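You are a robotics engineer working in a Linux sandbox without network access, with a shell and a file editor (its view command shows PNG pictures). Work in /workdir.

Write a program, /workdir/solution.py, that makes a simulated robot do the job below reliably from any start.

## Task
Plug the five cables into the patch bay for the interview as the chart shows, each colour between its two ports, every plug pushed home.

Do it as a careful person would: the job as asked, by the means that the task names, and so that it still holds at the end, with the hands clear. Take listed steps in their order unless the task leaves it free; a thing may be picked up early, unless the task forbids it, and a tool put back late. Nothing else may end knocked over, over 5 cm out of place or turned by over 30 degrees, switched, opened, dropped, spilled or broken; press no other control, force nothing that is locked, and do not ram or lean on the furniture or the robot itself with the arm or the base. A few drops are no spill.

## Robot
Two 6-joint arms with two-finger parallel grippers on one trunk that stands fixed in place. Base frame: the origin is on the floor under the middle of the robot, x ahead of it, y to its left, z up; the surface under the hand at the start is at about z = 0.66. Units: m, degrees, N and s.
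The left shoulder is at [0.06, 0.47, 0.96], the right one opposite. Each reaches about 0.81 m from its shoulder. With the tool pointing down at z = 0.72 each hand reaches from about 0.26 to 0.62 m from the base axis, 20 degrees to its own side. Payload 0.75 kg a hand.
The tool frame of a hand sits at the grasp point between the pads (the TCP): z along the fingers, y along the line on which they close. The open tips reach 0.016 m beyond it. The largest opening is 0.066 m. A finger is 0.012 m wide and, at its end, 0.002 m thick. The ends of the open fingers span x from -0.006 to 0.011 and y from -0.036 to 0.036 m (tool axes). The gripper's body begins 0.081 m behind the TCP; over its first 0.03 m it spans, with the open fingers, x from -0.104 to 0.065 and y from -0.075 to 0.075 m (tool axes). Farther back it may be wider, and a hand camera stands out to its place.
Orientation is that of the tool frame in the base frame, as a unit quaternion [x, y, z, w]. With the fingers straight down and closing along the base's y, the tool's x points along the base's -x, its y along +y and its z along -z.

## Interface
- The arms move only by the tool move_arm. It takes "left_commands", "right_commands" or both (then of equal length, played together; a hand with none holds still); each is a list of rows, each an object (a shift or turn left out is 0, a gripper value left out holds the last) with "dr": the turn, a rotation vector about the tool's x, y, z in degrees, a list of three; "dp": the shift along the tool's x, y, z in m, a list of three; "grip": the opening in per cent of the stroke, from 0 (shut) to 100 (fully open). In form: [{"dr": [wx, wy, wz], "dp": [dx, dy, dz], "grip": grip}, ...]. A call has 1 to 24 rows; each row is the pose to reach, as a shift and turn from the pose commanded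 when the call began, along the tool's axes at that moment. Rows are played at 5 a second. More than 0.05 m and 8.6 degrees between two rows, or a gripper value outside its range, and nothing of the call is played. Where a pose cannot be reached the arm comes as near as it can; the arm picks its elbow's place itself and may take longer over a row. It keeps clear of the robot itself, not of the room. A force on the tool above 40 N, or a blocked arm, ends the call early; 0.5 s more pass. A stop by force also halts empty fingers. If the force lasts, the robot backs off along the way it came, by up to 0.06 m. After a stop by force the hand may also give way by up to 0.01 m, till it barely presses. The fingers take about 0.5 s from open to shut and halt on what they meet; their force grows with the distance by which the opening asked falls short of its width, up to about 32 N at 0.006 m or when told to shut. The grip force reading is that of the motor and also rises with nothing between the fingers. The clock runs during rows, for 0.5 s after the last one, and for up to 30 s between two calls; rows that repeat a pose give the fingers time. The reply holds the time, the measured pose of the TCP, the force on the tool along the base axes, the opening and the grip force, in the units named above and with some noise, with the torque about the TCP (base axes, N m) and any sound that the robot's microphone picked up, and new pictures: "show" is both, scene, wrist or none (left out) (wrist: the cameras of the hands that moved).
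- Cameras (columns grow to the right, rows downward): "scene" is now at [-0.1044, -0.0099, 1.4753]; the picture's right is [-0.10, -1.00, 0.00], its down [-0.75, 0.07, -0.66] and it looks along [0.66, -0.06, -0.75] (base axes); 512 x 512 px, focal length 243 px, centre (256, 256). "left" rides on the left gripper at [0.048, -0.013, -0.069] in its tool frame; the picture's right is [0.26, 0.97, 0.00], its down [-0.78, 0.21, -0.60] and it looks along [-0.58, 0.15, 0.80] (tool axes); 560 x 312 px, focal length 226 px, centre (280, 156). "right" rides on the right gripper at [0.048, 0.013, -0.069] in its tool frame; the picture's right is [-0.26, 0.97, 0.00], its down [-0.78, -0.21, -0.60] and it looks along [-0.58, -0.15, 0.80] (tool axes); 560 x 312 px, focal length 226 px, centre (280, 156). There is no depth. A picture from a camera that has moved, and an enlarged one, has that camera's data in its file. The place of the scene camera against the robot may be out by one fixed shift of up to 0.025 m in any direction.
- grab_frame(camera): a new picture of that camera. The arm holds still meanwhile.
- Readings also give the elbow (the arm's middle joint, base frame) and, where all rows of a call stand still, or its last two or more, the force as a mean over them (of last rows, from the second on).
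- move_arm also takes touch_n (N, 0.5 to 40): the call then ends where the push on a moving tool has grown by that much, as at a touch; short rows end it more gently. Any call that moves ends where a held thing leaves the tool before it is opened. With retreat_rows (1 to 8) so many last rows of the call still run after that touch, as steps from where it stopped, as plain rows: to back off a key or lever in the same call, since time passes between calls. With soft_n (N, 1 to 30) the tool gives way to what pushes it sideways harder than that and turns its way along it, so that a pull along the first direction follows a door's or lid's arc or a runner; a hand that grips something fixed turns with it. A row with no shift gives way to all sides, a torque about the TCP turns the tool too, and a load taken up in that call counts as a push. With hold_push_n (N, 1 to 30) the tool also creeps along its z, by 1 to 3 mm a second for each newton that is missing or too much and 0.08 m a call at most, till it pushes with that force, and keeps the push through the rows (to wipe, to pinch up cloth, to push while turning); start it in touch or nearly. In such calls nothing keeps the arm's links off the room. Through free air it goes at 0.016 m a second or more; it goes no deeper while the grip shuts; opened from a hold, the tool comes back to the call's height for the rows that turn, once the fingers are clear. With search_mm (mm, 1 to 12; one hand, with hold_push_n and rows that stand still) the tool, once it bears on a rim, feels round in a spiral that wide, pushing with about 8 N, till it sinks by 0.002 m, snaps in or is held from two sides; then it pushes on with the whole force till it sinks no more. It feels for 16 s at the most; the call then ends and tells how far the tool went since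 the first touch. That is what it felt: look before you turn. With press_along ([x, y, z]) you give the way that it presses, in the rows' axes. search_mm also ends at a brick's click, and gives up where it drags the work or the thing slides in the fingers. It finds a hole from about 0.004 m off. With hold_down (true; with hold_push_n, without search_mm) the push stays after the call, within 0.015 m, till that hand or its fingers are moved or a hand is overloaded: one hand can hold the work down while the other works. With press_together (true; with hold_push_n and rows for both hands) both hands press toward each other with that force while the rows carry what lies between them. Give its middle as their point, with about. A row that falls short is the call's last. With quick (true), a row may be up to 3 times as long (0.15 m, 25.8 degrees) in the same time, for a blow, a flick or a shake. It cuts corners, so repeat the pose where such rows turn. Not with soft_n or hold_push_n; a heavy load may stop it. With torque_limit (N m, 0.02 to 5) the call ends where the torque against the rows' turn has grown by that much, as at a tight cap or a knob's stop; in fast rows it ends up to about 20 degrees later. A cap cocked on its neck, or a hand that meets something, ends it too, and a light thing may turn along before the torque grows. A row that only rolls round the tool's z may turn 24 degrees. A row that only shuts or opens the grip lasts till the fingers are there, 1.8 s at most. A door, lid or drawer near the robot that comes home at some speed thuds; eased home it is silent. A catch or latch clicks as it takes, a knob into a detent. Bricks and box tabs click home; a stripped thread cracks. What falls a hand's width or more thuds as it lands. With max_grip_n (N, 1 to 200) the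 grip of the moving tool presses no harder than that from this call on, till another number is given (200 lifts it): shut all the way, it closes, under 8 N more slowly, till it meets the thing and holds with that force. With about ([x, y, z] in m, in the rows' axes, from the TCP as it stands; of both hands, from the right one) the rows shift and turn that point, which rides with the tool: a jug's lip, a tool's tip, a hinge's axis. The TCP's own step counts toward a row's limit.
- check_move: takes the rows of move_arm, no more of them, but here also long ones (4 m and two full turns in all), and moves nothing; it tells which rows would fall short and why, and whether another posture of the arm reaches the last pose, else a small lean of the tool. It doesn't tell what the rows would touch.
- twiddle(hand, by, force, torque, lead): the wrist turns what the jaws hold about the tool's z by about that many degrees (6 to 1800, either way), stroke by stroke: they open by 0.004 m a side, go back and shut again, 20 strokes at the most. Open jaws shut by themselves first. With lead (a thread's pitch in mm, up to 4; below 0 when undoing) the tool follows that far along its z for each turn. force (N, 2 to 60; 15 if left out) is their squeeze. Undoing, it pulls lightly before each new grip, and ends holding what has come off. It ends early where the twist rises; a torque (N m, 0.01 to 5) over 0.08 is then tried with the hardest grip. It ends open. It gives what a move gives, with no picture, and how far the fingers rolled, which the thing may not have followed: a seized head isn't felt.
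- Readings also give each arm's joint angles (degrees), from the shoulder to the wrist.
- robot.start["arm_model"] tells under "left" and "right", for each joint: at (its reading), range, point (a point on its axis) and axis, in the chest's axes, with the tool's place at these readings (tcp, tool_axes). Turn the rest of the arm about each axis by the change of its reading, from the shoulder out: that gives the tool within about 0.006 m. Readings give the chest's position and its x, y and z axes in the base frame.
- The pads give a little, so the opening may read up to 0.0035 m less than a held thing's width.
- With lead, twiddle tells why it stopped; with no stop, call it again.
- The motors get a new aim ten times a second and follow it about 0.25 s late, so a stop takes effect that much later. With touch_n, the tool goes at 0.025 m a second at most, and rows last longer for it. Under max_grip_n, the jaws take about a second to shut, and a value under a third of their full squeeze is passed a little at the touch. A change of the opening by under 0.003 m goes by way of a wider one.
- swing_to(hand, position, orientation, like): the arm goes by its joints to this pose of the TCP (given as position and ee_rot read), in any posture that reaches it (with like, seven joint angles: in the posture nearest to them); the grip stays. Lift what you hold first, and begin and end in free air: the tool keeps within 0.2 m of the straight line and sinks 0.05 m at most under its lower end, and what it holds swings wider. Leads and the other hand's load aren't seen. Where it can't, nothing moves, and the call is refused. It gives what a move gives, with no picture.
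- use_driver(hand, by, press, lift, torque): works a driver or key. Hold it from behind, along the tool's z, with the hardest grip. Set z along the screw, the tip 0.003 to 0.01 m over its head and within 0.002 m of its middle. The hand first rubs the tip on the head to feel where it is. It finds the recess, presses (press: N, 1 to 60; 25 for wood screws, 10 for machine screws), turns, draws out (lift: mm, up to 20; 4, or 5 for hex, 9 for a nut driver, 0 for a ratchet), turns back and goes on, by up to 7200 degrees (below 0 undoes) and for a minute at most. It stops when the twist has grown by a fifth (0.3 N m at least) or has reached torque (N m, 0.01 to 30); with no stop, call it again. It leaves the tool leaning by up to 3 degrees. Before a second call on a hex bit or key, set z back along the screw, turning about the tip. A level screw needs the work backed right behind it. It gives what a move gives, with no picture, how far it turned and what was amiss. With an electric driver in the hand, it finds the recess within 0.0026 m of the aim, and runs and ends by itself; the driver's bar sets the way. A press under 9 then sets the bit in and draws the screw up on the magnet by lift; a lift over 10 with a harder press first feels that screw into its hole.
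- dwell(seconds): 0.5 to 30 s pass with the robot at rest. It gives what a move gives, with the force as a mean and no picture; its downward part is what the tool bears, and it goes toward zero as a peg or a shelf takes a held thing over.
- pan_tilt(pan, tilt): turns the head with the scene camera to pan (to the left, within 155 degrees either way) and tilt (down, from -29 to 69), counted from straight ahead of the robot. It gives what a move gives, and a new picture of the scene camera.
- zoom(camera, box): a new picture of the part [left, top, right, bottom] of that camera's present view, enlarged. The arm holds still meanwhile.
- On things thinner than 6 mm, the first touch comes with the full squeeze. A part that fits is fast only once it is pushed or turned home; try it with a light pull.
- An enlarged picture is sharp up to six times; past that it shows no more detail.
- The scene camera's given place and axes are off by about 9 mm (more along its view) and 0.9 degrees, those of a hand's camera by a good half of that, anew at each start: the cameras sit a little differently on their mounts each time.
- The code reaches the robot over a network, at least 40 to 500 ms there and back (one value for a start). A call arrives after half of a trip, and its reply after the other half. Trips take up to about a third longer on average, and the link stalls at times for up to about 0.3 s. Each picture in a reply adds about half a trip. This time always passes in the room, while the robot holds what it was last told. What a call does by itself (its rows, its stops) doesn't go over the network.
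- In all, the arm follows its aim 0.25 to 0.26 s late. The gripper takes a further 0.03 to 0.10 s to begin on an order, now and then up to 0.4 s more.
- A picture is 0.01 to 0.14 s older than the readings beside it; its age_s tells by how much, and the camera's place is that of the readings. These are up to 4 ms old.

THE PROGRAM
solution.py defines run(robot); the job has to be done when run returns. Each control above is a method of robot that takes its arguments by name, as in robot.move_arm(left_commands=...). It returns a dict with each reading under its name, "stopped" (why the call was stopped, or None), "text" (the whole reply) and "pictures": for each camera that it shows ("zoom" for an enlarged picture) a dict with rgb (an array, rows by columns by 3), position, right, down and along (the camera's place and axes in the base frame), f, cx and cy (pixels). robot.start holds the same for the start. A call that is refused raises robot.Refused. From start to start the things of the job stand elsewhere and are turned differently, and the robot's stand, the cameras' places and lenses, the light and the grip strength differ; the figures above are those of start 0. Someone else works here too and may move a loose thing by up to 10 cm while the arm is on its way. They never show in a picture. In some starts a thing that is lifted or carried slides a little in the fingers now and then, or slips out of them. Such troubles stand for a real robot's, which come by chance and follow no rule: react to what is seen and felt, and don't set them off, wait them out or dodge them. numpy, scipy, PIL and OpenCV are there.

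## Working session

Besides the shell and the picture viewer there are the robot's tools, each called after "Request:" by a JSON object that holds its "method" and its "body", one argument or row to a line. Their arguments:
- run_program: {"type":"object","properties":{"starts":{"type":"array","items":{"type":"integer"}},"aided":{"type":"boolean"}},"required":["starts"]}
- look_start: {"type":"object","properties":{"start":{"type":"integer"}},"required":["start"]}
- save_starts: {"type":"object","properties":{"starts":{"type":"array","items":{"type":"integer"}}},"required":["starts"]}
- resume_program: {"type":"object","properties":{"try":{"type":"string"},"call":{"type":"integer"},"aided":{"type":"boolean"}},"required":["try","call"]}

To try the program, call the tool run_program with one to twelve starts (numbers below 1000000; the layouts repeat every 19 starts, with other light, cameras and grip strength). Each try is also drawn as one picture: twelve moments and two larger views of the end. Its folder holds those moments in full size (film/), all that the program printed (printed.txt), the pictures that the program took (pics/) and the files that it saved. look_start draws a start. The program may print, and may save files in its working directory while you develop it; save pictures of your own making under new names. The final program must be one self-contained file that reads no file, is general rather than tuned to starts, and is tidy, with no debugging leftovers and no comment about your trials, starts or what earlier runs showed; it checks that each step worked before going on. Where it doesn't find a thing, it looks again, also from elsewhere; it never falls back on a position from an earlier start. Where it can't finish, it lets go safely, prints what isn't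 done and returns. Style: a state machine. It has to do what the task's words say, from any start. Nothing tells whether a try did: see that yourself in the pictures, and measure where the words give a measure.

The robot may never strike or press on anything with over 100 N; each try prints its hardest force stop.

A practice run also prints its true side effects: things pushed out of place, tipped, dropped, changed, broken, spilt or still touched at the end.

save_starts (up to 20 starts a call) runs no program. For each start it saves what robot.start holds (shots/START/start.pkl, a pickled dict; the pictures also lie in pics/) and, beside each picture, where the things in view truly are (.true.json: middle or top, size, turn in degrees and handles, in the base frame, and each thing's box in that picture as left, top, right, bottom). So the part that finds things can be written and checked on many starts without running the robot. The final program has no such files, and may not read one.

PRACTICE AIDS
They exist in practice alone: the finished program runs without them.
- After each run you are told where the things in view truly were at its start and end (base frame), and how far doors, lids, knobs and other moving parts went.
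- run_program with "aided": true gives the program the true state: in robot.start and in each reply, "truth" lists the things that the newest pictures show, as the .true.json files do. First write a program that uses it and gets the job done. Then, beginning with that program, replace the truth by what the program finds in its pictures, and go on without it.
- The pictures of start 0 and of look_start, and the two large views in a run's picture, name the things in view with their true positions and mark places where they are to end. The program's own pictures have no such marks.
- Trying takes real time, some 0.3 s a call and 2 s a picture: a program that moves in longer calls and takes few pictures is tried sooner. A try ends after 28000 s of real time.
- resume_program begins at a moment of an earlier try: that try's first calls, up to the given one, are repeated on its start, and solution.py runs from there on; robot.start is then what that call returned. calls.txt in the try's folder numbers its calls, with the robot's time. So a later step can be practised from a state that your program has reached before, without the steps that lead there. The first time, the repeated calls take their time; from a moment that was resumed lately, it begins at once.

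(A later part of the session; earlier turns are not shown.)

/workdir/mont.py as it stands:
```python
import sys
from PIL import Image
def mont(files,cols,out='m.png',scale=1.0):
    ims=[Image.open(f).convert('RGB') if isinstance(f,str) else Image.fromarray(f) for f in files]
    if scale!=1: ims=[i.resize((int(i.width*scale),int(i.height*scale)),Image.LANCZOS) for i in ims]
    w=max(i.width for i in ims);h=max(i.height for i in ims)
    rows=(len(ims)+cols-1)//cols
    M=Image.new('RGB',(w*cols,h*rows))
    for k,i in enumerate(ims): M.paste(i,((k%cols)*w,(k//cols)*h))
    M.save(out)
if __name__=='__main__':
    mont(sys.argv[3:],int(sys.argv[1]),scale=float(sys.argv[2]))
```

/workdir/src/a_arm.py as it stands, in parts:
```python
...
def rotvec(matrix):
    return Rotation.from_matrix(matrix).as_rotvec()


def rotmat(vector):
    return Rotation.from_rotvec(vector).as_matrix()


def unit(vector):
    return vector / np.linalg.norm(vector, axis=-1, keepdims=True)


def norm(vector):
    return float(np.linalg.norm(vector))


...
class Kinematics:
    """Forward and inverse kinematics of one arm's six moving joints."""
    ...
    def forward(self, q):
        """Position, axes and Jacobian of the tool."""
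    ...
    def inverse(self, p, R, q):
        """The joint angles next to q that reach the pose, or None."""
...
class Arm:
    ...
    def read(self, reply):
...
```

Request:
{"method": "run_program", "body": {
  "starts": [0,11],
  "aided": true
}}

```text
start 0: the program ran to its end; ended at 76 s after 49 calls; force stops 0; side effects: none; picture: runs/009_start0/film.png
truly, at the start (base frame, m): red patch cable middle [0.359, 0.361, 0.667]; red jack plug middle [0.502, 0.4, 0.671], turned -83.0 degrees; red jack plug middle [0.507, 0.36, 0.671], turned -83.0 degrees; blue patch cable middle [0.369, 0.283, 0.667]; blue jack plug middle [0.512, 0.322, 0.671], turned -83.0 degrees; blue jack plug middle [0.517, 0.283, 0.671], turned -83.0 degrees; yellow patch cable middle [0.379, 0.206, 0.667]; yellow jack plug middle [0.522, 0.245, 0.671], turned -83.0 degrees; yellow jack plug middle [0.527, 0.205, 0.671], turned -83.0 degrees; green patch cable middle [0.411, -0.474, 0.667]; green jack plug middle [0.558, -0.46, 0.671], turned -92.0 degrees; green jack plug middle [0.557, -0.5, 0.671], turned -92.0 degrees; purple patch cable middle [0.408, -0.552, 0.667]; purple jack plug middle [0.555, -0.538, 0.671], turned -92.0 degrees; purple jack plug middle [0.554, -0.578, 0.671], turned -92.0 degrees; patch bay middle [0.565, -0.11, 0.704], turned -90.0 degrees
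truly, at the end (base frame, m): red patch cable middle [0.359, 0.361, 0.667]; red jack plug middle [0.502, 0.4, 0.671], turned -83.0 degrees; red jack plug middle [0.507, 0.36, 0.671], turned -83.0 degrees; blue patch cable middle [0.369, 0.283, 0.667]; blue jack plug middle [0.512, 0.322, 0.671], turned -83.0 degrees; blue jack plug middle [0.517, 0.283, 0.671], turned -83.0 degrees; yellow patch cable middle [0.379, 0.206, 0.667]; yellow jack plug middle [0.522, 0.245, 0.671], turned -83.0 degrees; yellow jack plug middle [0.527, 0.205, 0.671], turned -83.0 degrees; green patch cable middle [0.405, -0.348, 0.676]; green jack plug middle [0.481, -0.202, 0.705], turned -89.0 degrees; green jack plug middle [0.561, -0.501, 0.672], turned -121.0 degrees; purple patch cable middle [0.418, -0.548, 0.667]; purple jack plug middle [0.565, -0.536, 0.672], turned -93.0 degrees; purple jack plug middle [0.563, -0.576, 0.672], turned -93.0 degrees; patch bay middle [0.565, -0.111, 0.704], turned -90.0 degrees

start 11: the program crashed; ended at 0 s after 0 calls; force stops 0; side effects: none; picture: runs/009_start11/film.png
truly, at the start (base frame, m): red patch cable middle [0.334, 0.484, 0.667]; red jack plug middle [0.48, 0.509, 0.671], turned -88.0 degrees; red jack plug middle [0.481, 0.469, 0.671], turned -88.0 degrees; blue patch cable middle [0.336, 0.406, 0.667]; blue jack plug middle [0.482, 0.431, 0.671], turned -88.0 degrees; blue jack plug middle [0.483, 0.391, 0.671], turned -88.0 degrees; yellow patch cable middle [0.339, 0.329, 0.667]; yellow jack plug middle [0.485, 0.353, 0.671], turned -88.0 degrees; yellow jack plug middle [0.486, 0.313, 0.671], turned -88.0 degrees; green patch cable middle [0.418, -0.341, 0.667]; purple patch cable middle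 [0.402, -0.417, 0.667]; purple jack plug middle [0.549, -0.428, 0.671], turned -102.0 degrees; purple jack plug middle [0.541, -0.468, 0.671], turned -102.0 degrees; patch bay middle [0.515, -0.01, 0.704], turned -90.0 degrees; wide cable tray middle [0.373, 0.408, 0.666], turned -88.0 degrees; narrow cable tray middle [0.446, -0.387, 0.666], turned -102.0 degrees
truly, at the end (base frame, m): red patch cable middle [0.334, 0.484, 0.667]; red jack plug middle [0.48, 0.509, 0.671], turned -88.0 degrees; red jack plug middle [0.481, 0.469, 0.671], turned -88.0 degrees; blue patch cable middle [0.336, 0.406, 0.667]; blue jack plug middle [0.482, 0.431, 0.671], turned -88.0 degrees; blue jack plug middle [0.483, 0.391, 0.671], turned -88.0 degrees; yellow patch cable middle [0.339, 0.329, 0.667]; yellow jack plug middle [0.485, 0.353, 0.671], turned -88.0 degrees; yellow jack plug middle [0.486, 0.313, 0.671], turned -88.0 degrees; green patch cable middle [0.418, -0.341, 0.667]; purple patch cable middle [0.402, -0.417, 0.667]; purple jack plug middle [0.549, -0.428, 0.671], turned -102.0 degrees; purple jack plug middle [0.541, -0.468, 0.671], turned -102.0 degrees; patch bay middle [0.515, -0.01, 0.704], turned -90.0 degrees; wide cable tray middle [0.373, 0.408, 0.666], turned -88.0 degrees; narrow cable tray middle [0.446, -0.387, 0.666], turned -102.0 degrees
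                                                                                                                                                                                                                                                                                                                                                                                                                                                                                                                                                                                                                                                                                                                                                                                                                                                                                                                                                                                                                                                                                                                                                                                                                                                                                                                                                                                                                                                                                                                                                                                                                                                                                                                                                                                                                                                                                                                                 
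Traceback (most recent call last):
  File "solution.py", line 195, in run
    try: go(robot)
         ~~^^^^^^^
  File "solution.py", line 201, in go
    fetch(a,robot,col)
    ~~~~~^^^^^^^^^^^^^
  File "solution.py", line 186, in fetch
    c,yaw,_=max(plugs(robot.start,col),key=lambda p:p[0][1]); ax=turn(Z,yaw+90)@X
            ~~~^^^^^^^^^^^^^^^^^^^^^^^^^^^^^^^^^^^^^^^^^^^^^
ValueError: max() iterable argument is empty
```

```bash
cd /workdir; grep -v '^\s*$' runs/009_start0/printed.txt | cut -c1-260; P=runs/009_start0/pics; python3 mont.py 3 1 $(ls $P/*.png | grep -v 000_)
```

```text
hover r t 2.7 p [ 0.5153 -0.4585  0.8002] off [2.3 1.  4. ] [ 0.4 -0.1 -0. ] f [0.4 1.  0.9] m [-0.05  0.06  0.  ] w 0.03 q [  2.  23. 119. -14.   7.  18.]  []
near r t 5.3 p [ 0.5216 -0.4566  0.7227] off [-1.4  2.2  1.9] [ 1.2  2.2 -0.4] f [-1.9 -0.5  1.5] m [-0.02 -0.03 -0.03] w 0.03 q [  2.  37. 115. -68.   1.  73.]  []
down r t 7.8 p [ 0.5462 -0.4568  0.6873] off [ 3.2  2.7 15.1] [ 0.7 -0.9 -0.2] f [-17.6  -2.1  28.5] m [0.4  0.33 0.24] w 0.0297 q [   2.   45.  109. -162.    5.  166.]  []
grip r t 9.3 p [ 0.5495 -0.4495  0.6871] off [ 6.5 10.  14.9] [ 0.8 -1.4  0.4] f [-11.4   1.   23. ] m [0.19 0.19 0.06] w 0.0126 q [   3.   46.  109. -163.    6.  167.]  []
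(array([ 0.571, -0.442,  0.671]), -3.0, 0)
lift r t 10.9 p [ 0.5406 -0.4576  0.7144] off [ -2.4   1.9 -27.8] [0.8 0.3 0.4] f [ 2.9 -0.6 -3.5] m [-0.06 -0.07  0.01] w 0.0126 q [   2.   40.  112. -136.    2.  140.]  []
(array([ 0.559, -0.454,  0.695]), -3.0, -1)
raised r t 16.9 p [ 0.3989 -0.2014  0.7475] off [ -1.1  -1.4 -16.5] [ 0.1 -0.3  0.3] f [-1.8 -1.7  1.7] m [0.03 0.01 0.05] w 0.0126 q [ 48.  32. 118. -71.  23. 113.]  []
low r t 18.4 p [ 0.3984 -0.2028  0.6919] off [ -1.6  -2.8 -16.1] [-0.  -0.2 -0.4] f [-3.  -2.2  1.3] m [-0.04 -0.07 -0.07] w 0.0126 q [ 48.  42. 116. -87.  22. 132.]  []
   al [ 0.443 -0.198  0.676] -1.0 9 err [ 3.  -1.4 22.5]
   al [ 0.439 -0.203  0.701] 0.0 -1 err [7.  3.  3.6]
   al [ 0.448 -0.199  0.704] 0.0 0 err [-2. -1.  0.]
   al [ 0.446 -0.2    0.704] 0.0 0 err [-0.  0.  0.]
in r t 30.3 p [ 0.4369 -0.2002  0.7234] off [ -1.1  -0.  -17. ] [ 0.1 -0.3  0.2] f [-2.8 -2.6  1.3] m [ 0.05 -0.04  0.05] w 0.0126 q [ 42.  39. 107. -41.  22.  77.]  []
       (array([ 0.45 , -0.2  ,  0.704]), 0.0, 0) [0.565, -0.11, 0.704]
in r t 31.5 p [ 0.4378 -0.1996  0.7219] off [ -5.2   0.6 -18.5] [ 0.  -0.   0.1] f [-5.9 -3.3  3. ] m [ 0.01 -0.02  0.01] w 0.0126 q [ 42.  39. 106. -40.  22.  76.]  []
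       (array([ 0.451, -0.199,  0.703]), 1.0, 1) [0.565, -0.11, 0.704]
in r t 32.6 p [ 0.4382 -0.1996  0.7201] off [ -9.8   0.6 -20.3] [-0.2  0.5 -0.1] f [-10.8  -4.9   3.4] m [ 0.03  0.04 -0.04] w 0.0126 q [ 42.  40. 106. -39.  23.  75.]  []
       (array([ 0.451, -0.199,  0.701]), 0.0, 3) [0.565, -0.11, 0.704]
soft8 r t 35.8 p [ 0.4468 -0.2004  0.7202] off [0. 0. 0.] [0. 0. 0.] f [-8.8 -4.2  3.6] m [ 0.    0.06 -0.07] w 0.0126 q [ 41.  40. 104. -37.  23.  72.]  []
       (array([ 0.46 , -0.2  ,  0.702]), 1.0, 5) [0.565, -0.11, 0.704]
int angles: [40.6, 40.3, 0.0, 104.2, -36.6, 23.3, 72.0] | right_elbow: [0.2421, -0.3141, 1.1501] | right joints allow a turn about the tool's z of: [100.0, -240.0] | chest position: [-0.0003, -0.0001, 0.96] | chest axes: [[1.0, 0.0, 0.0002], [0.0, 1.0, 0.0], [
soft14 r t 38.9 p [ 0.4482 -0.2008  0.7197] off [0. 0. 0.] [0. 0. 0.] f [-15.   -5.6   4.4] m [ 0.02  0.18 -0.09] w 0.0126 q [ 40.  41. 103. -34.  24.  68.]  []
       (array([ 0.46 , -0.201,  0.702]), 1.0, 6) [0.565, -0.11, 0.704]
ngles: [40.3, 40.6, 0.0, 103.3, -33.8, 24.1, 68.1] | right_elbow: [0.2431, -0.315, 1.149] | right joints allow a turn about the tool's z of: [110.0, -240.0] | chest position: [-0.0004, -0.0001, 0.96] | chest axes: [[1.0, 0.0, 0.0003], [0.0, 1.0, 0.0001], [-0.0
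soft20 r t 42.1 p [ 0.4559 -0.2008  0.7226] off [0. 0. 0.] [0. 0. 0.] f [-20.4  -6.    5. ] m [-0.08  0.28 -0.12] w 0.0126 q [ 39.  41. 102. -31.  25.  64.]  []
       (array([ 0.467, -0.201,  0.704]), 1.0, 2) [0.565, -0.11, 0.704]
int angles: [39.4, 40.8, 0.0, 101.6, -30.8, 25.1, 63.6] | right_elbow: [0.2461, -0.3168, 1.1479] | right joints allow a turn about the tool's z of: [110.0, -240.0] | chest position: [-0.0004, -0.0001, 0.96] | chest axes: [[1.0, 0.0, 0.0004], [0.0, 1.0, 0.0], [
id r t 44.8 p [ 0.469  -0.2003  0.7237] off [ 7.1 -5.5  5.1] [ 0.3 -0.5 -0.8] f [-18.8  -5.5   6.2] m [ 0.01  0.17 -0.08] w 0.0126 q [ 38.  42.  99. -30.  26.  62.]  ['heard: snap']
       (array([ 0.48 , -0.2  ,  0.705]), 0.0, 0) [0.565, -0.11, 0.704]
id r t 46.9 p [ 0.4697 -0.2006  0.7233] off [ 1.8 12.2  0.7] [ 0.9 -0.6  0.5] f [-13.7   2.8   6.1] m [-0.08  0.27 -0.19] w 0.0126 q [ 38.  42. 100. -30.  24.  61.]  []
       (array([ 0.48 , -0.2  ,  0.705]), 0.0, 1) [0.565, -0.11, 0.704]
id r t 49.1 p [ 0.4701 -0.2013  0.7232] off [-9.8 23.5  0.6] [1.1 0.  1.7] f [-20.6   2.6   6.5] m [ 0.11  0.31 -0.21] w 0.0129 q [ 38.  42. 100. -27.  24.  57.]  []
       (array([ 0.48 , -0.2  ,  0.705]), 1.0, 1) [0.565, -0.11, 0.704]
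id r t 52.4 p [ 0.4715 -0.2018  0.7299] off [  5.6 -11.  -22.7] [-0.6  1.  -0.5] f [  5.5   8.6 -23.4] m [ 0.28 -0.17  0.  ] w 0.0126 q [ 38.  42.  98. -26.  29.  57.]  []
       (array([ 0.482, -0.202,  0.709]), 2.0, -3) [0.566, -0.111, 0.706]
id r t 55.2 p [ 0.4704 -0.2026  0.7246] off [14.5 -1.8  2. ] [ 0.7 -0.9 -0.6] f [-5.   3.4  0.4] m [-0.04  0.19 -0.16] w 0.0126 q [ 38.  42. 100. -31.  25.  63.]  []
       (array([ 0.481, -0.202,  0.705]), 2.0, 0) [0.565, -0.111, 0.704]
id r t 57.3 p [ 0.4698 -0.2019  0.7247] off [ 25.9 -13.1   2.1] [ 0.7 -1.5 -1.3] f [ 3.9  2.9 -4.7] m [ 0.07  0.   -0.01] w 0.0126 q [ 38.  41. 100. -33.  25.  66.]  []
       (array([ 0.481, -0.202,  0.705]), 1.0, 0) [0.565, -0.111, 0.704]
id r t 59.9 p [ 0.4695 -0.203   0.7229] off [23.6  7.8 20.3] [ 2.1 -3.  -0.1] f [-8.5  0.5 16.6] m [-0.1   0.19 -0.21] w 0.0126 q [ 38.  41. 102. -37.  21.  69.]  []
       (array([ 0.481, -0.202,  0.704]), 1.0, 2) [0.565, -0.111, 0.704]
id r t 62.2 p [ 0.4699 -0.2026  0.7255] off [14.  -1.8  2.9] [ 1.2 -1.3 -0.2] f [ -2.4   4.  -10.4] m [ 0.22 -0.03  0.02] w 0.0126 q [ 38.  41. 101. -31.  24.  63.]  []
       (array([ 0.481, -0.202,  0.706]), 2.0, -2) [0.565, -0.111, 0.704]
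idr r t 63.8 p [ 0.471  -0.2035  0.7248] off [15.1 -2.7  2.2] [ 0.4 -1.2 -0.6] f [-5.7  1.6  2.9] m [-0.14  0.14 -0.12] w 0.0126 q [ 37.  41. 101. -29.  21.  62.]  []
       (array([ 0.481, -0.202,  0.705]), 1.0, 0) [0.565, -0.111, 0.704]
idr r t 65.3 p [ 0.4693 -0.202   0.7254] off [13.4 -1.2  2.8] [ 1.5 -1.  -0.7] f [ -0.7   4.6 -12.6] m [ 0.36 -0.03 -0.07] w 0.0126 q [ 39.  42.  99. -32.  28.  64.]  []
       (array([ 0.481, -0.202,  0.706]), 2.0, -2) [0.565, -0.111, 0.704]
idr r t 66.8 p [ 0.4714 -0.2023  0.7254] off [15.5 -1.5  2.8] [ 0.9 -1.6  0. ] f [-1.1  4.4 -1.5] m [ 0.03 -0.04 -0.01] w 0.0126 q [ 37.  42.  98. -24.  27.  55.]  []
       (array([ 0.481, -0.202,  0.705]), 2.0, -1) [0.565, -0.111, 0.704]
idr r t 68.4 p [ 0.469  -0.2026  0.7238] off [13.1 -1.8  1.2] [ 0.8 -1.  -0.9] f [-8.6  2.2  4.2] m [-0.03  0.29 -0.21] w 0.0126 q [ 39.  41. 102. -41.  23.  73.]  []
       (array([ 0.481, -0.202,  0.704]), 1.0, 1) [0.565, -0.111, 0.704]
idr r t 69.9 p [ 0.4707 -0.2029  0.7254] off [14.8 -2.1  2.8] [ 1.2 -1.2 -1. ] f [-2.5  2.9 -3.5] m [ 0.14 -0.03 -0.11] w 0.0126 q [ 38.  41. 101. -30.  23.  60.]  []
       (array([ 0.481, -0.202,  0.705]), 2.0, 0) [0.565, -0.111, 0.704]
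idr r t 71.5 p [ 0.4697 -0.2025  0.7263] off [13.8 -1.7  3.7] [ 0.9 -1.1  0.5] f [ -2.4   3.3 -10.2] m [ 0.21 -0.04  0.11] w 0.0126 q [ 38.  41. 100. -31.  26.  66.]  []
       (array([ 0.481, -0.202,  0.706]), 1.0, -2) [0.565, -0.111, 0.704]
open r t 74.0 p [ 0.4747 -0.2092  0.7255] off [18.8 -8.4  2.9] [ 0.6 -1.3 -0.7] f [-0.9  2.6 -2.1] m [-0.01  0.04  0.01] w 0.0269 q [ 37.  41. 100. -31.  24.  62.]  []
       (array([ 0.481, -0.202,  0.705]), 2.0, 0) [0.565, -0.111, 0.704]
off r t 75.1 p [ 0.4634 -0.2137  0.7719] off [ 25.7 -12.6   2.7] [ 0.9 -1.6 -1.4] f [ 3.   3.1 -2.6] m [ 0.07 -0.1   0.03] w 0.0266 q [ 38.  33. 104. -29.  28.  60.]  []
       (array([ 0.481, -0.202,  0.705]), 1.0, 0) [0.565, -0.111, 0.704]
```

View /workdir/m.png

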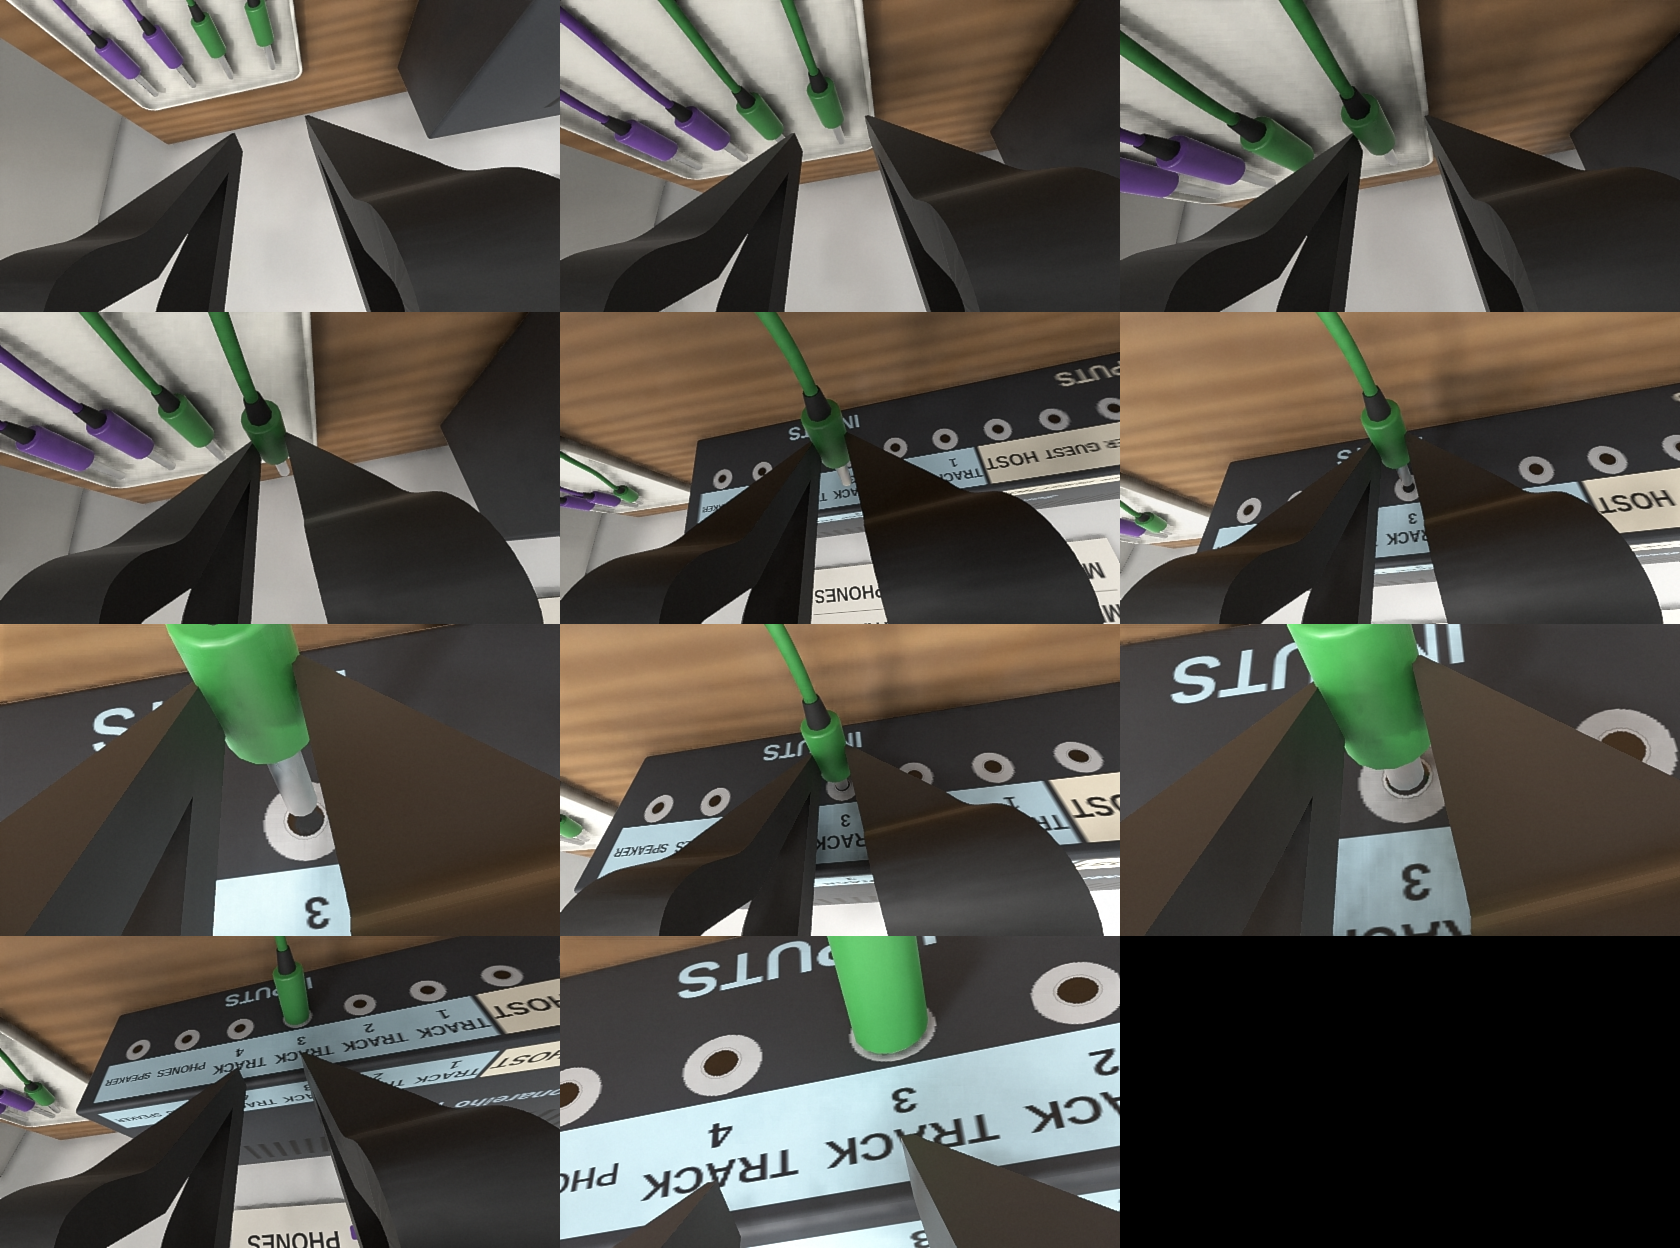

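```bash
cd /workdir; cat > dev.py <<'E'
import sys,pickle,glob
exec(open('/workdir/src/a_arm.py').read())
np.set_printoptions(precision=4,suppress=True,linewidth=200)
def load(run): return pickle.load(open(f'/workdir/runs/{run}/log.pkl','rb'))
def quat(r,s): return Rotation.from_quat(r[s+'_ee_rot']).as_matrix()
E
python3 - <<'E'
from dev import *
L=load('009_start0'); st=L[0]['start']; k=Kinematics(st,'right')
for e in L:
    if e.get('tag') in('down','grip','lift','soft20') and 'r' in e: print(e['tag'],[l for l in e['r']['text'].split('\n') if not l.startswith(('left','right','chest','t:','head'))])
D=[];T=[]
for e in L:
    if e.get('tag') in('id','idr'):
        r=e['r']; q=np.radians(r['right_joint angles'])[k.JOINTS]; q=k.inverse(np.array(r['right_position']),quat(r,'right'),q)
        J=k.forward(q)[2]; D.append(k.inverse(e['aim'],e['aim_axes'],q)-q); T.append(-J.T@np.r_[r['right_mean force'],r['right_torque']])
D=np.array(D);T=np.array(T)
for j in range(6):
    c=np.polyfit(D[:,j],T[:,j],1); print(j,c,np.std(np.polyval(c,D[:,j])-T[:,j]),np.std(T[:,j]))
print(np.c_[np.degrees(D).round(1),T.round(2)])
E
```

```text
down []
grip []
lift []
soft20 []
0 [60.067  -3.6395] 0.26281147967110724 1.38801382232221
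1 [145.7722  -0.3016] 2.5392399514913895 3.467284191827756
2 [182.645   -5.8719] 0.9347261968057478 1.9505539930764308
3 [34.8742 -0.7679] 0.2115365574457938 0.40319248195925445
4 [93.3081 -1.0403] 0.5249385919339316 0.9482749637993381
5 [ 4.5369 -0.1462] 0.058503338198721534 0.07336045227931005
[[ 1.    0.6   0.1  -0.   -0.1   0.3  -2.75 -1.37 -6.22 -1.14 -2.42 -0.08]
 [-0.9  -0.6   1.4  -0.4   0.1  -0.2  -4.64  0.6  -2.57 -1.11 -0.67 -0.15]
 [-2.7  -0.2   0.7  -1.3   0.2   0.   -6.38 -0.52 -4.83 -1.68 -1.29 -0.24]
 [ 1.6  -3.2   0.9   0.3   1.4   0.6  -2.08 -8.9  -1.44 -0.71  1.62 -0.09]
 [ 1.3  -0.7   1.8  -0.1   0.3   0.8  -2.6  -0.4  -0.84 -0.65  0.07 -0.14]
 [ 3.2  -0.8   1.9   0.9   0.9   1.1  -0.15 -1.08  0.96  0.01  0.74 -0.03]
 [ 1.1   1.3   2.4   0.2   0.2   0.8  -2.29  6.35  1.15 -0.31 -0.1  -0.16]
 [ 1.4  -0.3   1.1   0.3   1.3   0.5  -2.3  -4.74 -2.12 -0.65  0.4  -0.06]
 [ 1.3  -0.7   1.7   0.8   0.1  -0.   -2.08  0.38 -0.99 -0.42 -0.28 -0.07]
 [ 1.4  -0.3   1.2  -0.3   1.2   0.6  -2.   -5.35 -1.82 -0.84  0.79 -0.19]
 [ 1.3  -0.5   1.4   0.7   1.    0.5  -2.08 -0.26  0.44 -0.33  0.62 -0.02]
 [ 1.2  -0.6   1.5   0.6   0.5  -0.3  -3.02  0.53 -1.47 -0.77 -0.06 -0.18]
 [ 1.4  -0.4   1.4   0.3   0.9  -0.1  -1.76 -1.67 -0.85 -0.49  0.29 -0.15]
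 [ 1.4  -0.2   1.2  -0.2   1.    1.8  -2.11 -4.76 -2.25 -0.58  0.34  0.03]]
```

```bash
cd /workdir; python3 - <<'E'
from dev import *
L=load('009_start0')
for e in L:
    if e.get('tag') in('near','down','grip','lift','raised','id') and 'r' in e: print(e['tag'],[l for l in e['r']['text'].split('\n') if not l.startswith(('left','right_position','right_ee','right_ft','right_mean','right_torque','right_grip','right_joint a','right_elbow','right joints allow','chest','t:','head'))], [k for k in e['r'] if k not in L[0]['start']])
E
sed -n 1,12p runs/009_start0/calls.txt | cut -c1-400
```

```text
near [] ["right joints allow a turn about the tool's z of"]
down [] ["right joints allow a turn about the tool's z of"]
grip [] ['left_mean force', 'right_mean force', "right joints allow a turn about the tool's z of"]
lift ["right hand out of reach, approached as far as the arm can: row 3 (row 3: the arm can't take that pose from this posture; short by 0.02 m and 0.0 degrees)"] ['right hand out of reach, approached as far as the arm can', "right joints allow a turn about the tool's z of"]
raised [] ["right joints allow a turn about the tool's z of"]
id ['heard: snap'] ['left_mean force', 'right_mean force', "right joints allow a turn about the tool's z of", 'heard']
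id [] ['left_mean force', 'right_mean force', "right joints allow a turn about the tool's z of"]
id [] ['left_mean force', 'right_mean force', "right joints allow a turn about the tool's z of"]
id [] ['left_mean force', 'right_mean force', "right joints allow a turn about the tool's z of"]
id [] ['left_mean force', 'right_mean force', "right joints allow a turn about the tool's z of"]
id [] ['left_mean force', 'right_mean force', "right joints allow a turn about the tool's z of"]
id [] ['left_mean force', 'right_mean force', "right joints allow a turn about the tool's z of"]
id [] ['left_mean force', 'right_mean force', "right joints allow a turn about the tool's z of"]
1 2.7 s move_arm
2 2.9 s grab_frame
3 5.3 s move_arm
4 5.5 s grab_frame
5 7.8 s move_arm
6 8.1 s grab_frame
7 9.3 s move_arm
8 10.9 s move_arm
9 11.2 s grab_frame
10 13.5 s move_arm
11 16.9 s move_arm
12 17.1 s grab_frame
```

```bash
cd /workdir; python3 - <<'E'
from dev import *
from mont import mont
ims=[]
for s in (0,6):
    L=load(f'007_start{s}')
    for e in L[1:]:
        P=e['r'].get('pictures',{})
        for c,p in P.items():
            if c in('left','right'): ims.append(p['rgb'])
            if s==0: print(e.get('tag'),c,e['r'].get(c+'_grip_width'),end=' | ')
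print(len(ims))
mont(ims[:30],5,scale=0.6)
E
```

```text
look left 0.0661 | look left 0.0661 | look left 0.0661 | look left 0.0661 | look left 0.0661 | look left 0.0661 | fingers left 0.0661 | look right 0.0661 | look right 0.0661 | look right 0.0661 | look right 0.0661 | look right 0.0661 | look right 0.0661 | fingers right 0.0661 | scene zoom None | take scene None | take right 0.033 | scene zoom None | 30
```

View /workdir/m.png

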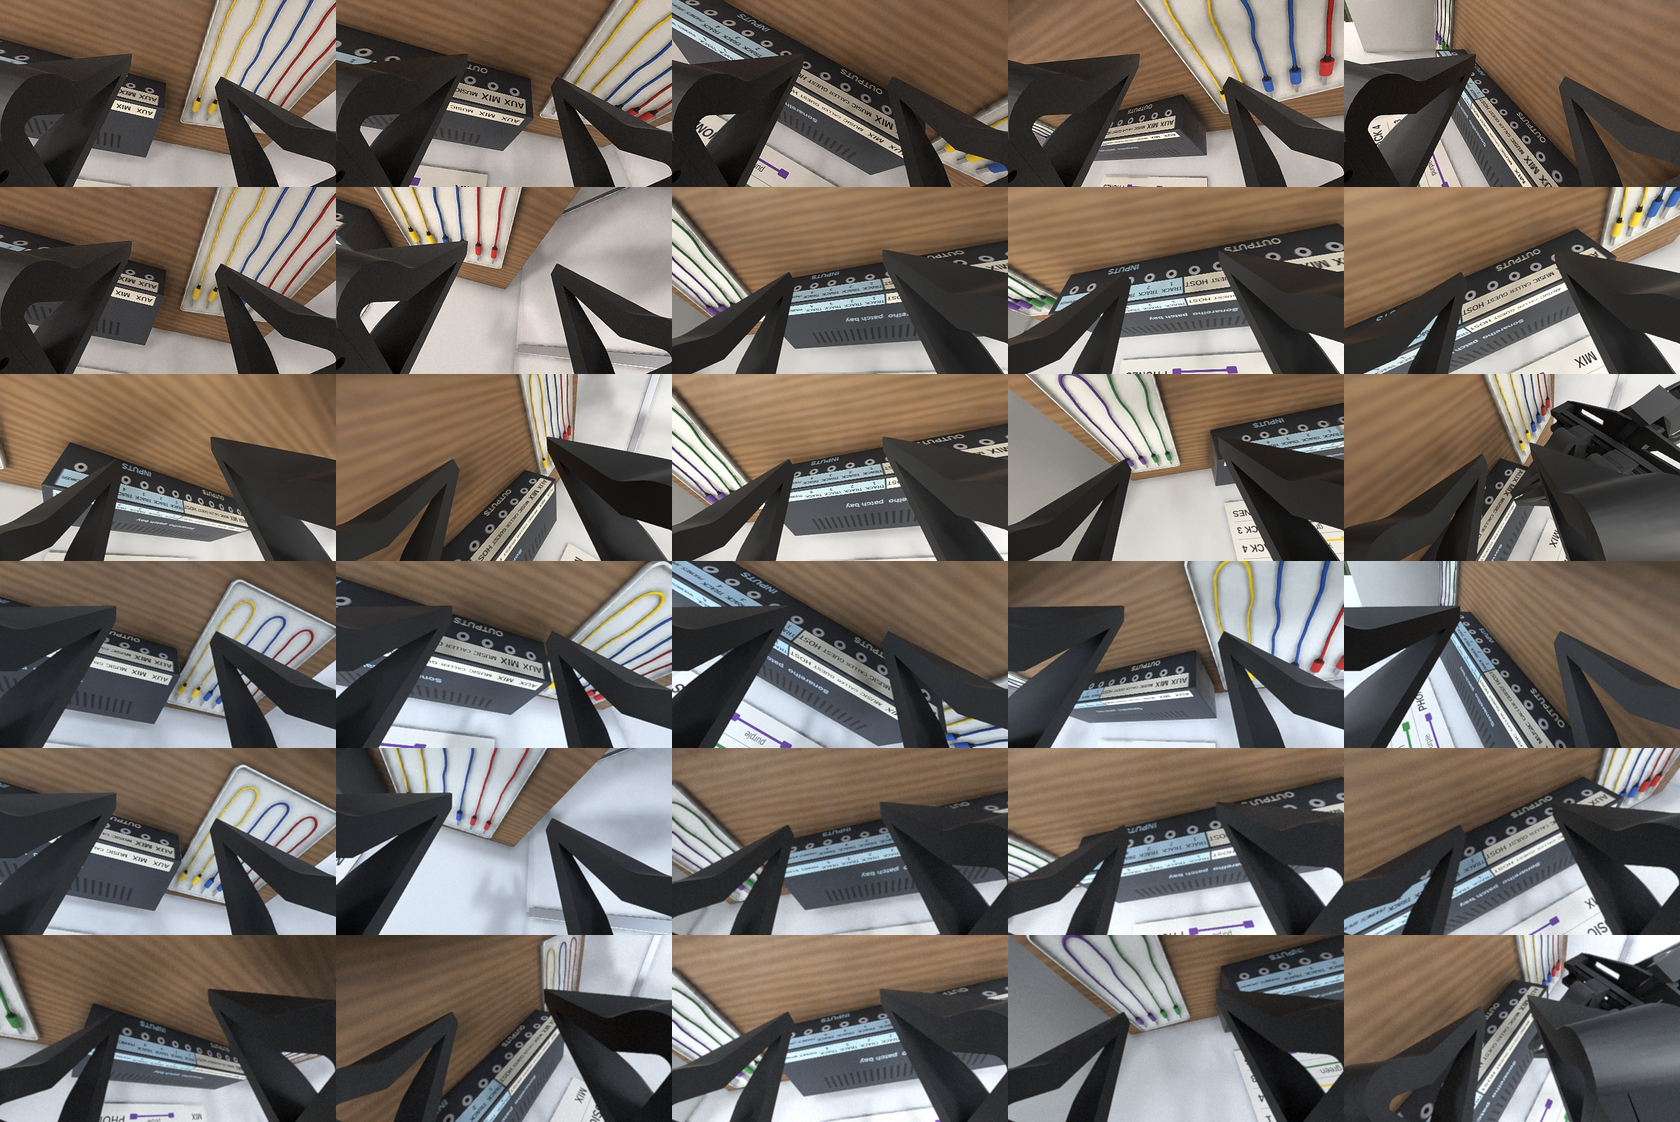

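```bash
cd /workdir/src; cat > b_see.py <<'E'


# ---------------------------------------------------------------- pictures and edge fitting

class View:
    """A picture with its camera."""

    def __init__(self, picture):
        self.rgb = np.asarray(picture["rgb"], np.float32)[..., :3]
        self.origin = np.array(picture["position"], float)
        axes = np.array([picture["right"], picture["down"], picture["along"]], float).T
        self.axes = Rotation.from_matrix(axes).as_matrix()
        self.f = float(picture["f"])
        self.centre = np.array([picture["cx"], picture["cy"]], float) - 0.5
        self.size = np.array(self.rgb.shape[1::-1])

    def local(self, points):
        return (points - self.origin) @ self.axes

    def project(self, points):
        local = self.local(points)
        return self.centre + self.f * local[..., :2] / np.maximum(local[..., 2:], 1e-3)

    def ray(self, pixels):
        flat = (np.asarray(pixels, float) - self.centre) / self.f
        return unit(np.concatenate([flat, np.ones_like(flat[..., :1])], axis=-1) @ self.axes.T)

    def on_level(self, pixels, height):
        ray = self.ray(pixels)
        return self.origin + ray * (height - self.origin[2]) / np.minimum(ray[..., 2:], -1e-3)

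    def holds(self, pixels, margin=0.0):
        return np.all((pixels >= margin) & (pixels <= self.size - 1 - margin), axis=-1)

    def mix(self, weights):
        return self.rgb @ np.asarray(weights, np.float32)


def sample(image, pixels):
    pixels = np.asarray(pixels, np.float32)
    return cv2.remap(image, pixels[..., 0], pixels[..., 1], cv2.INTER_LINEAR, borderMode=cv2.BORDER_REPLICATE)


def find_edges(image, pixels, normals, reach):
    """Along each normal: the offset, in pixels, of the best fall in brightness, and its steepness."""
    steps = np.arange(-np.ceil(reach) - 1.5, np.ceil(reach) + 1.6, 0.5)
    line = pixels[:, None] + steps[:, None] * normals[:, None]
    across = normals[:, None, ::-1] * [1, -1]
    left, middle, right = (sample(image, line + side * across) for side in (-1.0, 0.0, 1.0))
    profile = (left + middle + right) / 3
    fall = (profile[:, :-2] - profile[:, 2:]) - 0.5 * np.abs(left - right)[:, 1:-1]
    steps = steps[1:-1]
    peaks = (fall[:, 1:-1] >= fall[:, :-2]) & (fall[:, 1:-1] >= fall[:, 2:])
    best = 1 + np.argmax(peaks * fall[:, 1:-1] * np.exp(-(steps[1:-1] / reach) ** 2), axis=1)
    rows = np.arange(len(pixels))
    before, peak, after = (fall[rows, best + k] for k in (-1, 0, 1))
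    fine = 0.25 * (before - after) / np.minimum(before - 2 * peak + after, -1e-6)
    return steps[best] + np.clip(fine, -0.25, 0.25), peak * peaks[rows, best - 1]


def fit_edges(view, image, outline, pose, spread, reaches, contrast):
    """Moves a rigid model till its outline lies on the picture's edges.

    outline(p, R) gives points on the edges, their tangents, and directions toward the darker side.
    spread is how far the first pose may be off (m, rad). Returns the pose, its covariance,
    and for each point of the outline how well it met an edge (0 to 1).
    """
    p, R = pose
    prior = np.diag(np.repeat(spread, 3) ** -2.0)
    for reach in reaches:
        points, tangents, outward = outline(p, R)
        pixels = view.project(points)
        along = unit(view.project(points + 1e-4 * tangents) - pixels + 1e-12)
        normals = along[:, ::-1] * [1, -1]
        normals *= np.where(np.sum(normals * (view.project(points + 1e-4 * outward) - pixels), 1) < 0, -1, 1)[:, None]
        offsets, steepness = find_edges(image, pixels, normals, reach)
        local = view.local(points)
        usable = view.holds(pixels, 2) & (local[:, 2] > 0.02)
        met = usable * np.clip(2 * steepness / contrast - 1, 0, 1)
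        slope = np.c_[normals, -np.sum(normals * local[:, :2], 1) / local[:, 2]] * view.f / local[:, 2:]
        slope = slope @ view.axes.T
        J = np.c_[slope, np.cross(points - p, slope)]
        drift = np.r_[p - pose[0], rotvec(R @ pose[1].T)]
        step = np.zeros(6)
        for width in (reach, 0.6 * reach, 0.4 * reach):
            weights = met * np.clip(1 - ((offsets - J @ step) / max(width, 1.0)) ** 2, 0, 1) ** 2
            scaled = J * (weights / (0.5 * reach) ** 2)[:, None]
            information = scaled.T @ J + prior
            step = np.linalg.solve(information, scaled.T @ offsets - prior @ drift)
        p, R = p + step[:3], rotmat(step[3:]) @ R
    return (p, R), np.linalg.inv(information), weights


# ---------------------------------------------------------------- the patch bay

PORT_COUNT, PORT_PITCH = 12, 0.036
RING_RADIUS, HOLE_RADIUS = 0.00875, 0.00375
BAY_WIDTH, BAY_DEPTH, BAY_HEIGHT = 0.46, 0.16, 0.088
STRIP_END, STRIP_GAP, STRIP_LOW, STRIP_HIGH = 0.217, 0.001, 0.009, 0.037
TOP_STRIP_NEAR, TOP_STRIP_FAR = 0.003, 0.026
BAY_TOP = 0.044


def port_place(index):
    """A port in the bay's frame: origin amid the row of ports, x into the bay, z up."""
    return Y * PORT_PITCH * ((PORT_COUNT - 1) / 2 - index)


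def bay_edges():
    """Points, tangents and dark sides of the rings and label strips, and a tag for each."""
    parts = []

    def straight(tag, a, b, dark):
        a, b = np.array(a, float), np.array(b, float)
        count = int(norm(b - a) / 0.004)
        for k in range(count):
            parts.append((tag, a + (b - a) * (k + 0.5) / count, unit(b - a), dark))

    for index in range(PORT_COUNT):
        for tag, radius, count, sign in (("ring", RING_RADIUS, 20, 1), ("hole", HOLE_RADIUS, 8, -1)):
            for angle in np.arange(count) * 2 * np.pi / count:
                spoke = np.array([0, np.cos(angle), np.sin(angle)])
                parts.append((tag, port_place(index) + radius * spoke, np.cross(X, spoke), sign * spoke))
    straight("low", (0, -STRIP_END, STRIP_LOW), (0, STRIP_END, STRIP_LOW), -Z)
    straight("high", (0, -STRIP_END, STRIP_HIGH), (0, STRIP_END, STRIP_HIGH), Z)
    straight("near", (TOP_STRIP_NEAR, -STRIP_END, BAY_TOP), (TOP_STRIP_NEAR, STRIP_END, BAY_TOP), -X)
    straight("far", (TOP_STRIP_FAR, -STRIP_END, BAY_TOP), (TOP_STRIP_FAR, STRIP_END, BAY_TOP), X)
    for side in (-1, 1):
        straight("end", (0, side * STRIP_END, STRIP_LOW), (0, side * STRIP_END, STRIP_HIGH), side * Y)
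        straight("gap", (0, side * STRIP_GAP, STRIP_LOW), (0, side * STRIP_GAP, STRIP_HIGH), -side * Y)
    return [np.array(column) for column in zip(*parts)]
E
cd ..; cat >> dev.py <<'E'
exec(open('/workdir/src/b_see.py').read())
from mont import mont
def truth_bay(st):
    c=np.array([t for t in st['truth'] if t['name']=='patch bay'][0]['centre']); return np.array([c[0]-0.08,c[1],0.705]),np.eye(3)
def draw(v,pts,w=None,k=2):
    im=cv2.resize(v.rgb.astype(np.uint8),None,fx=k,fy=k,interpolation=cv2.INTER_CUBIC)
    for i,u in enumerate(v.project(pts)):
        if v.holds(u): cv2.circle(im,tuple(int(x) for x in ((u+0.5)*k-0.5)*8),8,(0,255,0) if w is None or w[i]>0.3 else (255,0,0),-1,cv2.LINE_AA,3)
    return im
def rectify(v,pose,ys,zs,top=False):
    yy,zz=np.meshgrid(ys,zs); P=np.stack([0*yy,yy,zz],-1) if not top else np.stack([zz,yy,0*yy+top],-1)
    return sample(v.rgb,v.project(P@pose[1].T+pose[0])).astype(np.uint8)
E
cat > t1.py <<'E'
from dev import *
import time
tags,P,T,O=bay_edges()
def mk(sel): return lambda p,R:(P[sel]@R.T+p,T[sel]@R.T,O[sel]@R.T)
L=load('009_start0'); b=truth_bay(L[0]['start']); ims=[]
for e in L:
    if e.get('tag') in('raised','pre','post','end') and 'pic' in e:
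        v=View(e['pic']['pictures']['right']); im=v.rgb.min(2); sel=np.ones(len(P),bool)
        t=time.time(); best=None
        for dy in(-0.012,0,0.012):
          for dz in (-0.012,0,0.012):
            pose,cov,w=fit_edges(v,im,mk(sel),(b[0]+[0,dy,dz],b[1]),(0.02,0.08),[12,10,8,6,4,3,2,2],20)
            if best is None or w.sum()>best[2].sum(): best=pose,cov,w
        pose,cov,w=best
        print(e['tag'],(pose[0]-b[0])*1000,np.degrees(rotvec(pose[1])),w.sum(),time.time()-t)
        sel=np.isin(tags,['ring','hole']); pose,cov,w2=fit_edges(v,im,mk(sel),pose,(0.02,0.08),[2,2,2],20)
        print('  rings',(pose[0]-b[0])*1000,np.degrees(rotvec(pose[1])),w2.sum(),np.sqrt(np.diag(cov))*1000)
        ims.append(draw(v,P@best[0][1].T+best[0][0],w,k=2)[100:560])
        if e['tag']=='end': cv2.imwrite('m2.png',rectify(v,pose,np.arange(0.06,-0.24,-0.0002),np.arange(0.06,-0.06,-0.0002))[...,::-1])
mont(ims,2,scale=0.75)
E
python3 t1.py
```

```text
raised [-3.5771 -6.188   3.9176] [ 1.8086  4.856  -1.2929] 185.55605470057978 0.1661524772644043
  rings [-3.6298 -6.1496  3.557 ] [ 1.7844  0.6104 -1.3675] 147.8205974766036 [ 0.1881  0.1514  0.1262  1.4068 22.3553  2.0526]
pre [ 1.3552 -3.9949  8.7445] [-1.0761  1.2532  0.6626] 34.1262334927172 0.12816452980041504
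  rings [ 2.4238 -2.8685  8.1311] [-1.4054  1.1643 -0.1568] 26.655916873690142 [ 0.7319  0.5999  0.3448  5.0881 38.9026  7.4664]
post [16.9333 -9.925  -5.8985] [-0.7553 -0.2365 -4.2486] 52.386779972302726 0.12904000282287598
  rings [16.9667 -9.1969 -4.6601] [-0.4613  0.7534 -4.4678] 39.892469384690855 [ 0.3816  0.4649  1.2111  6.8525 29.5471  3.676 ]
end [ 1.5564 -1.9822  9.3504] [ 2.4746  1.7241 -0.7525] 221.15368416526567 0.12580609321594238
  rings [ 1.4909 -1.989   9.4558] [ 2.4873  0.1519 -0.7887] 146.3176833029653 [ 0.1654  0.1248  0.2072  2.0467 11.3137  1.6629]
```

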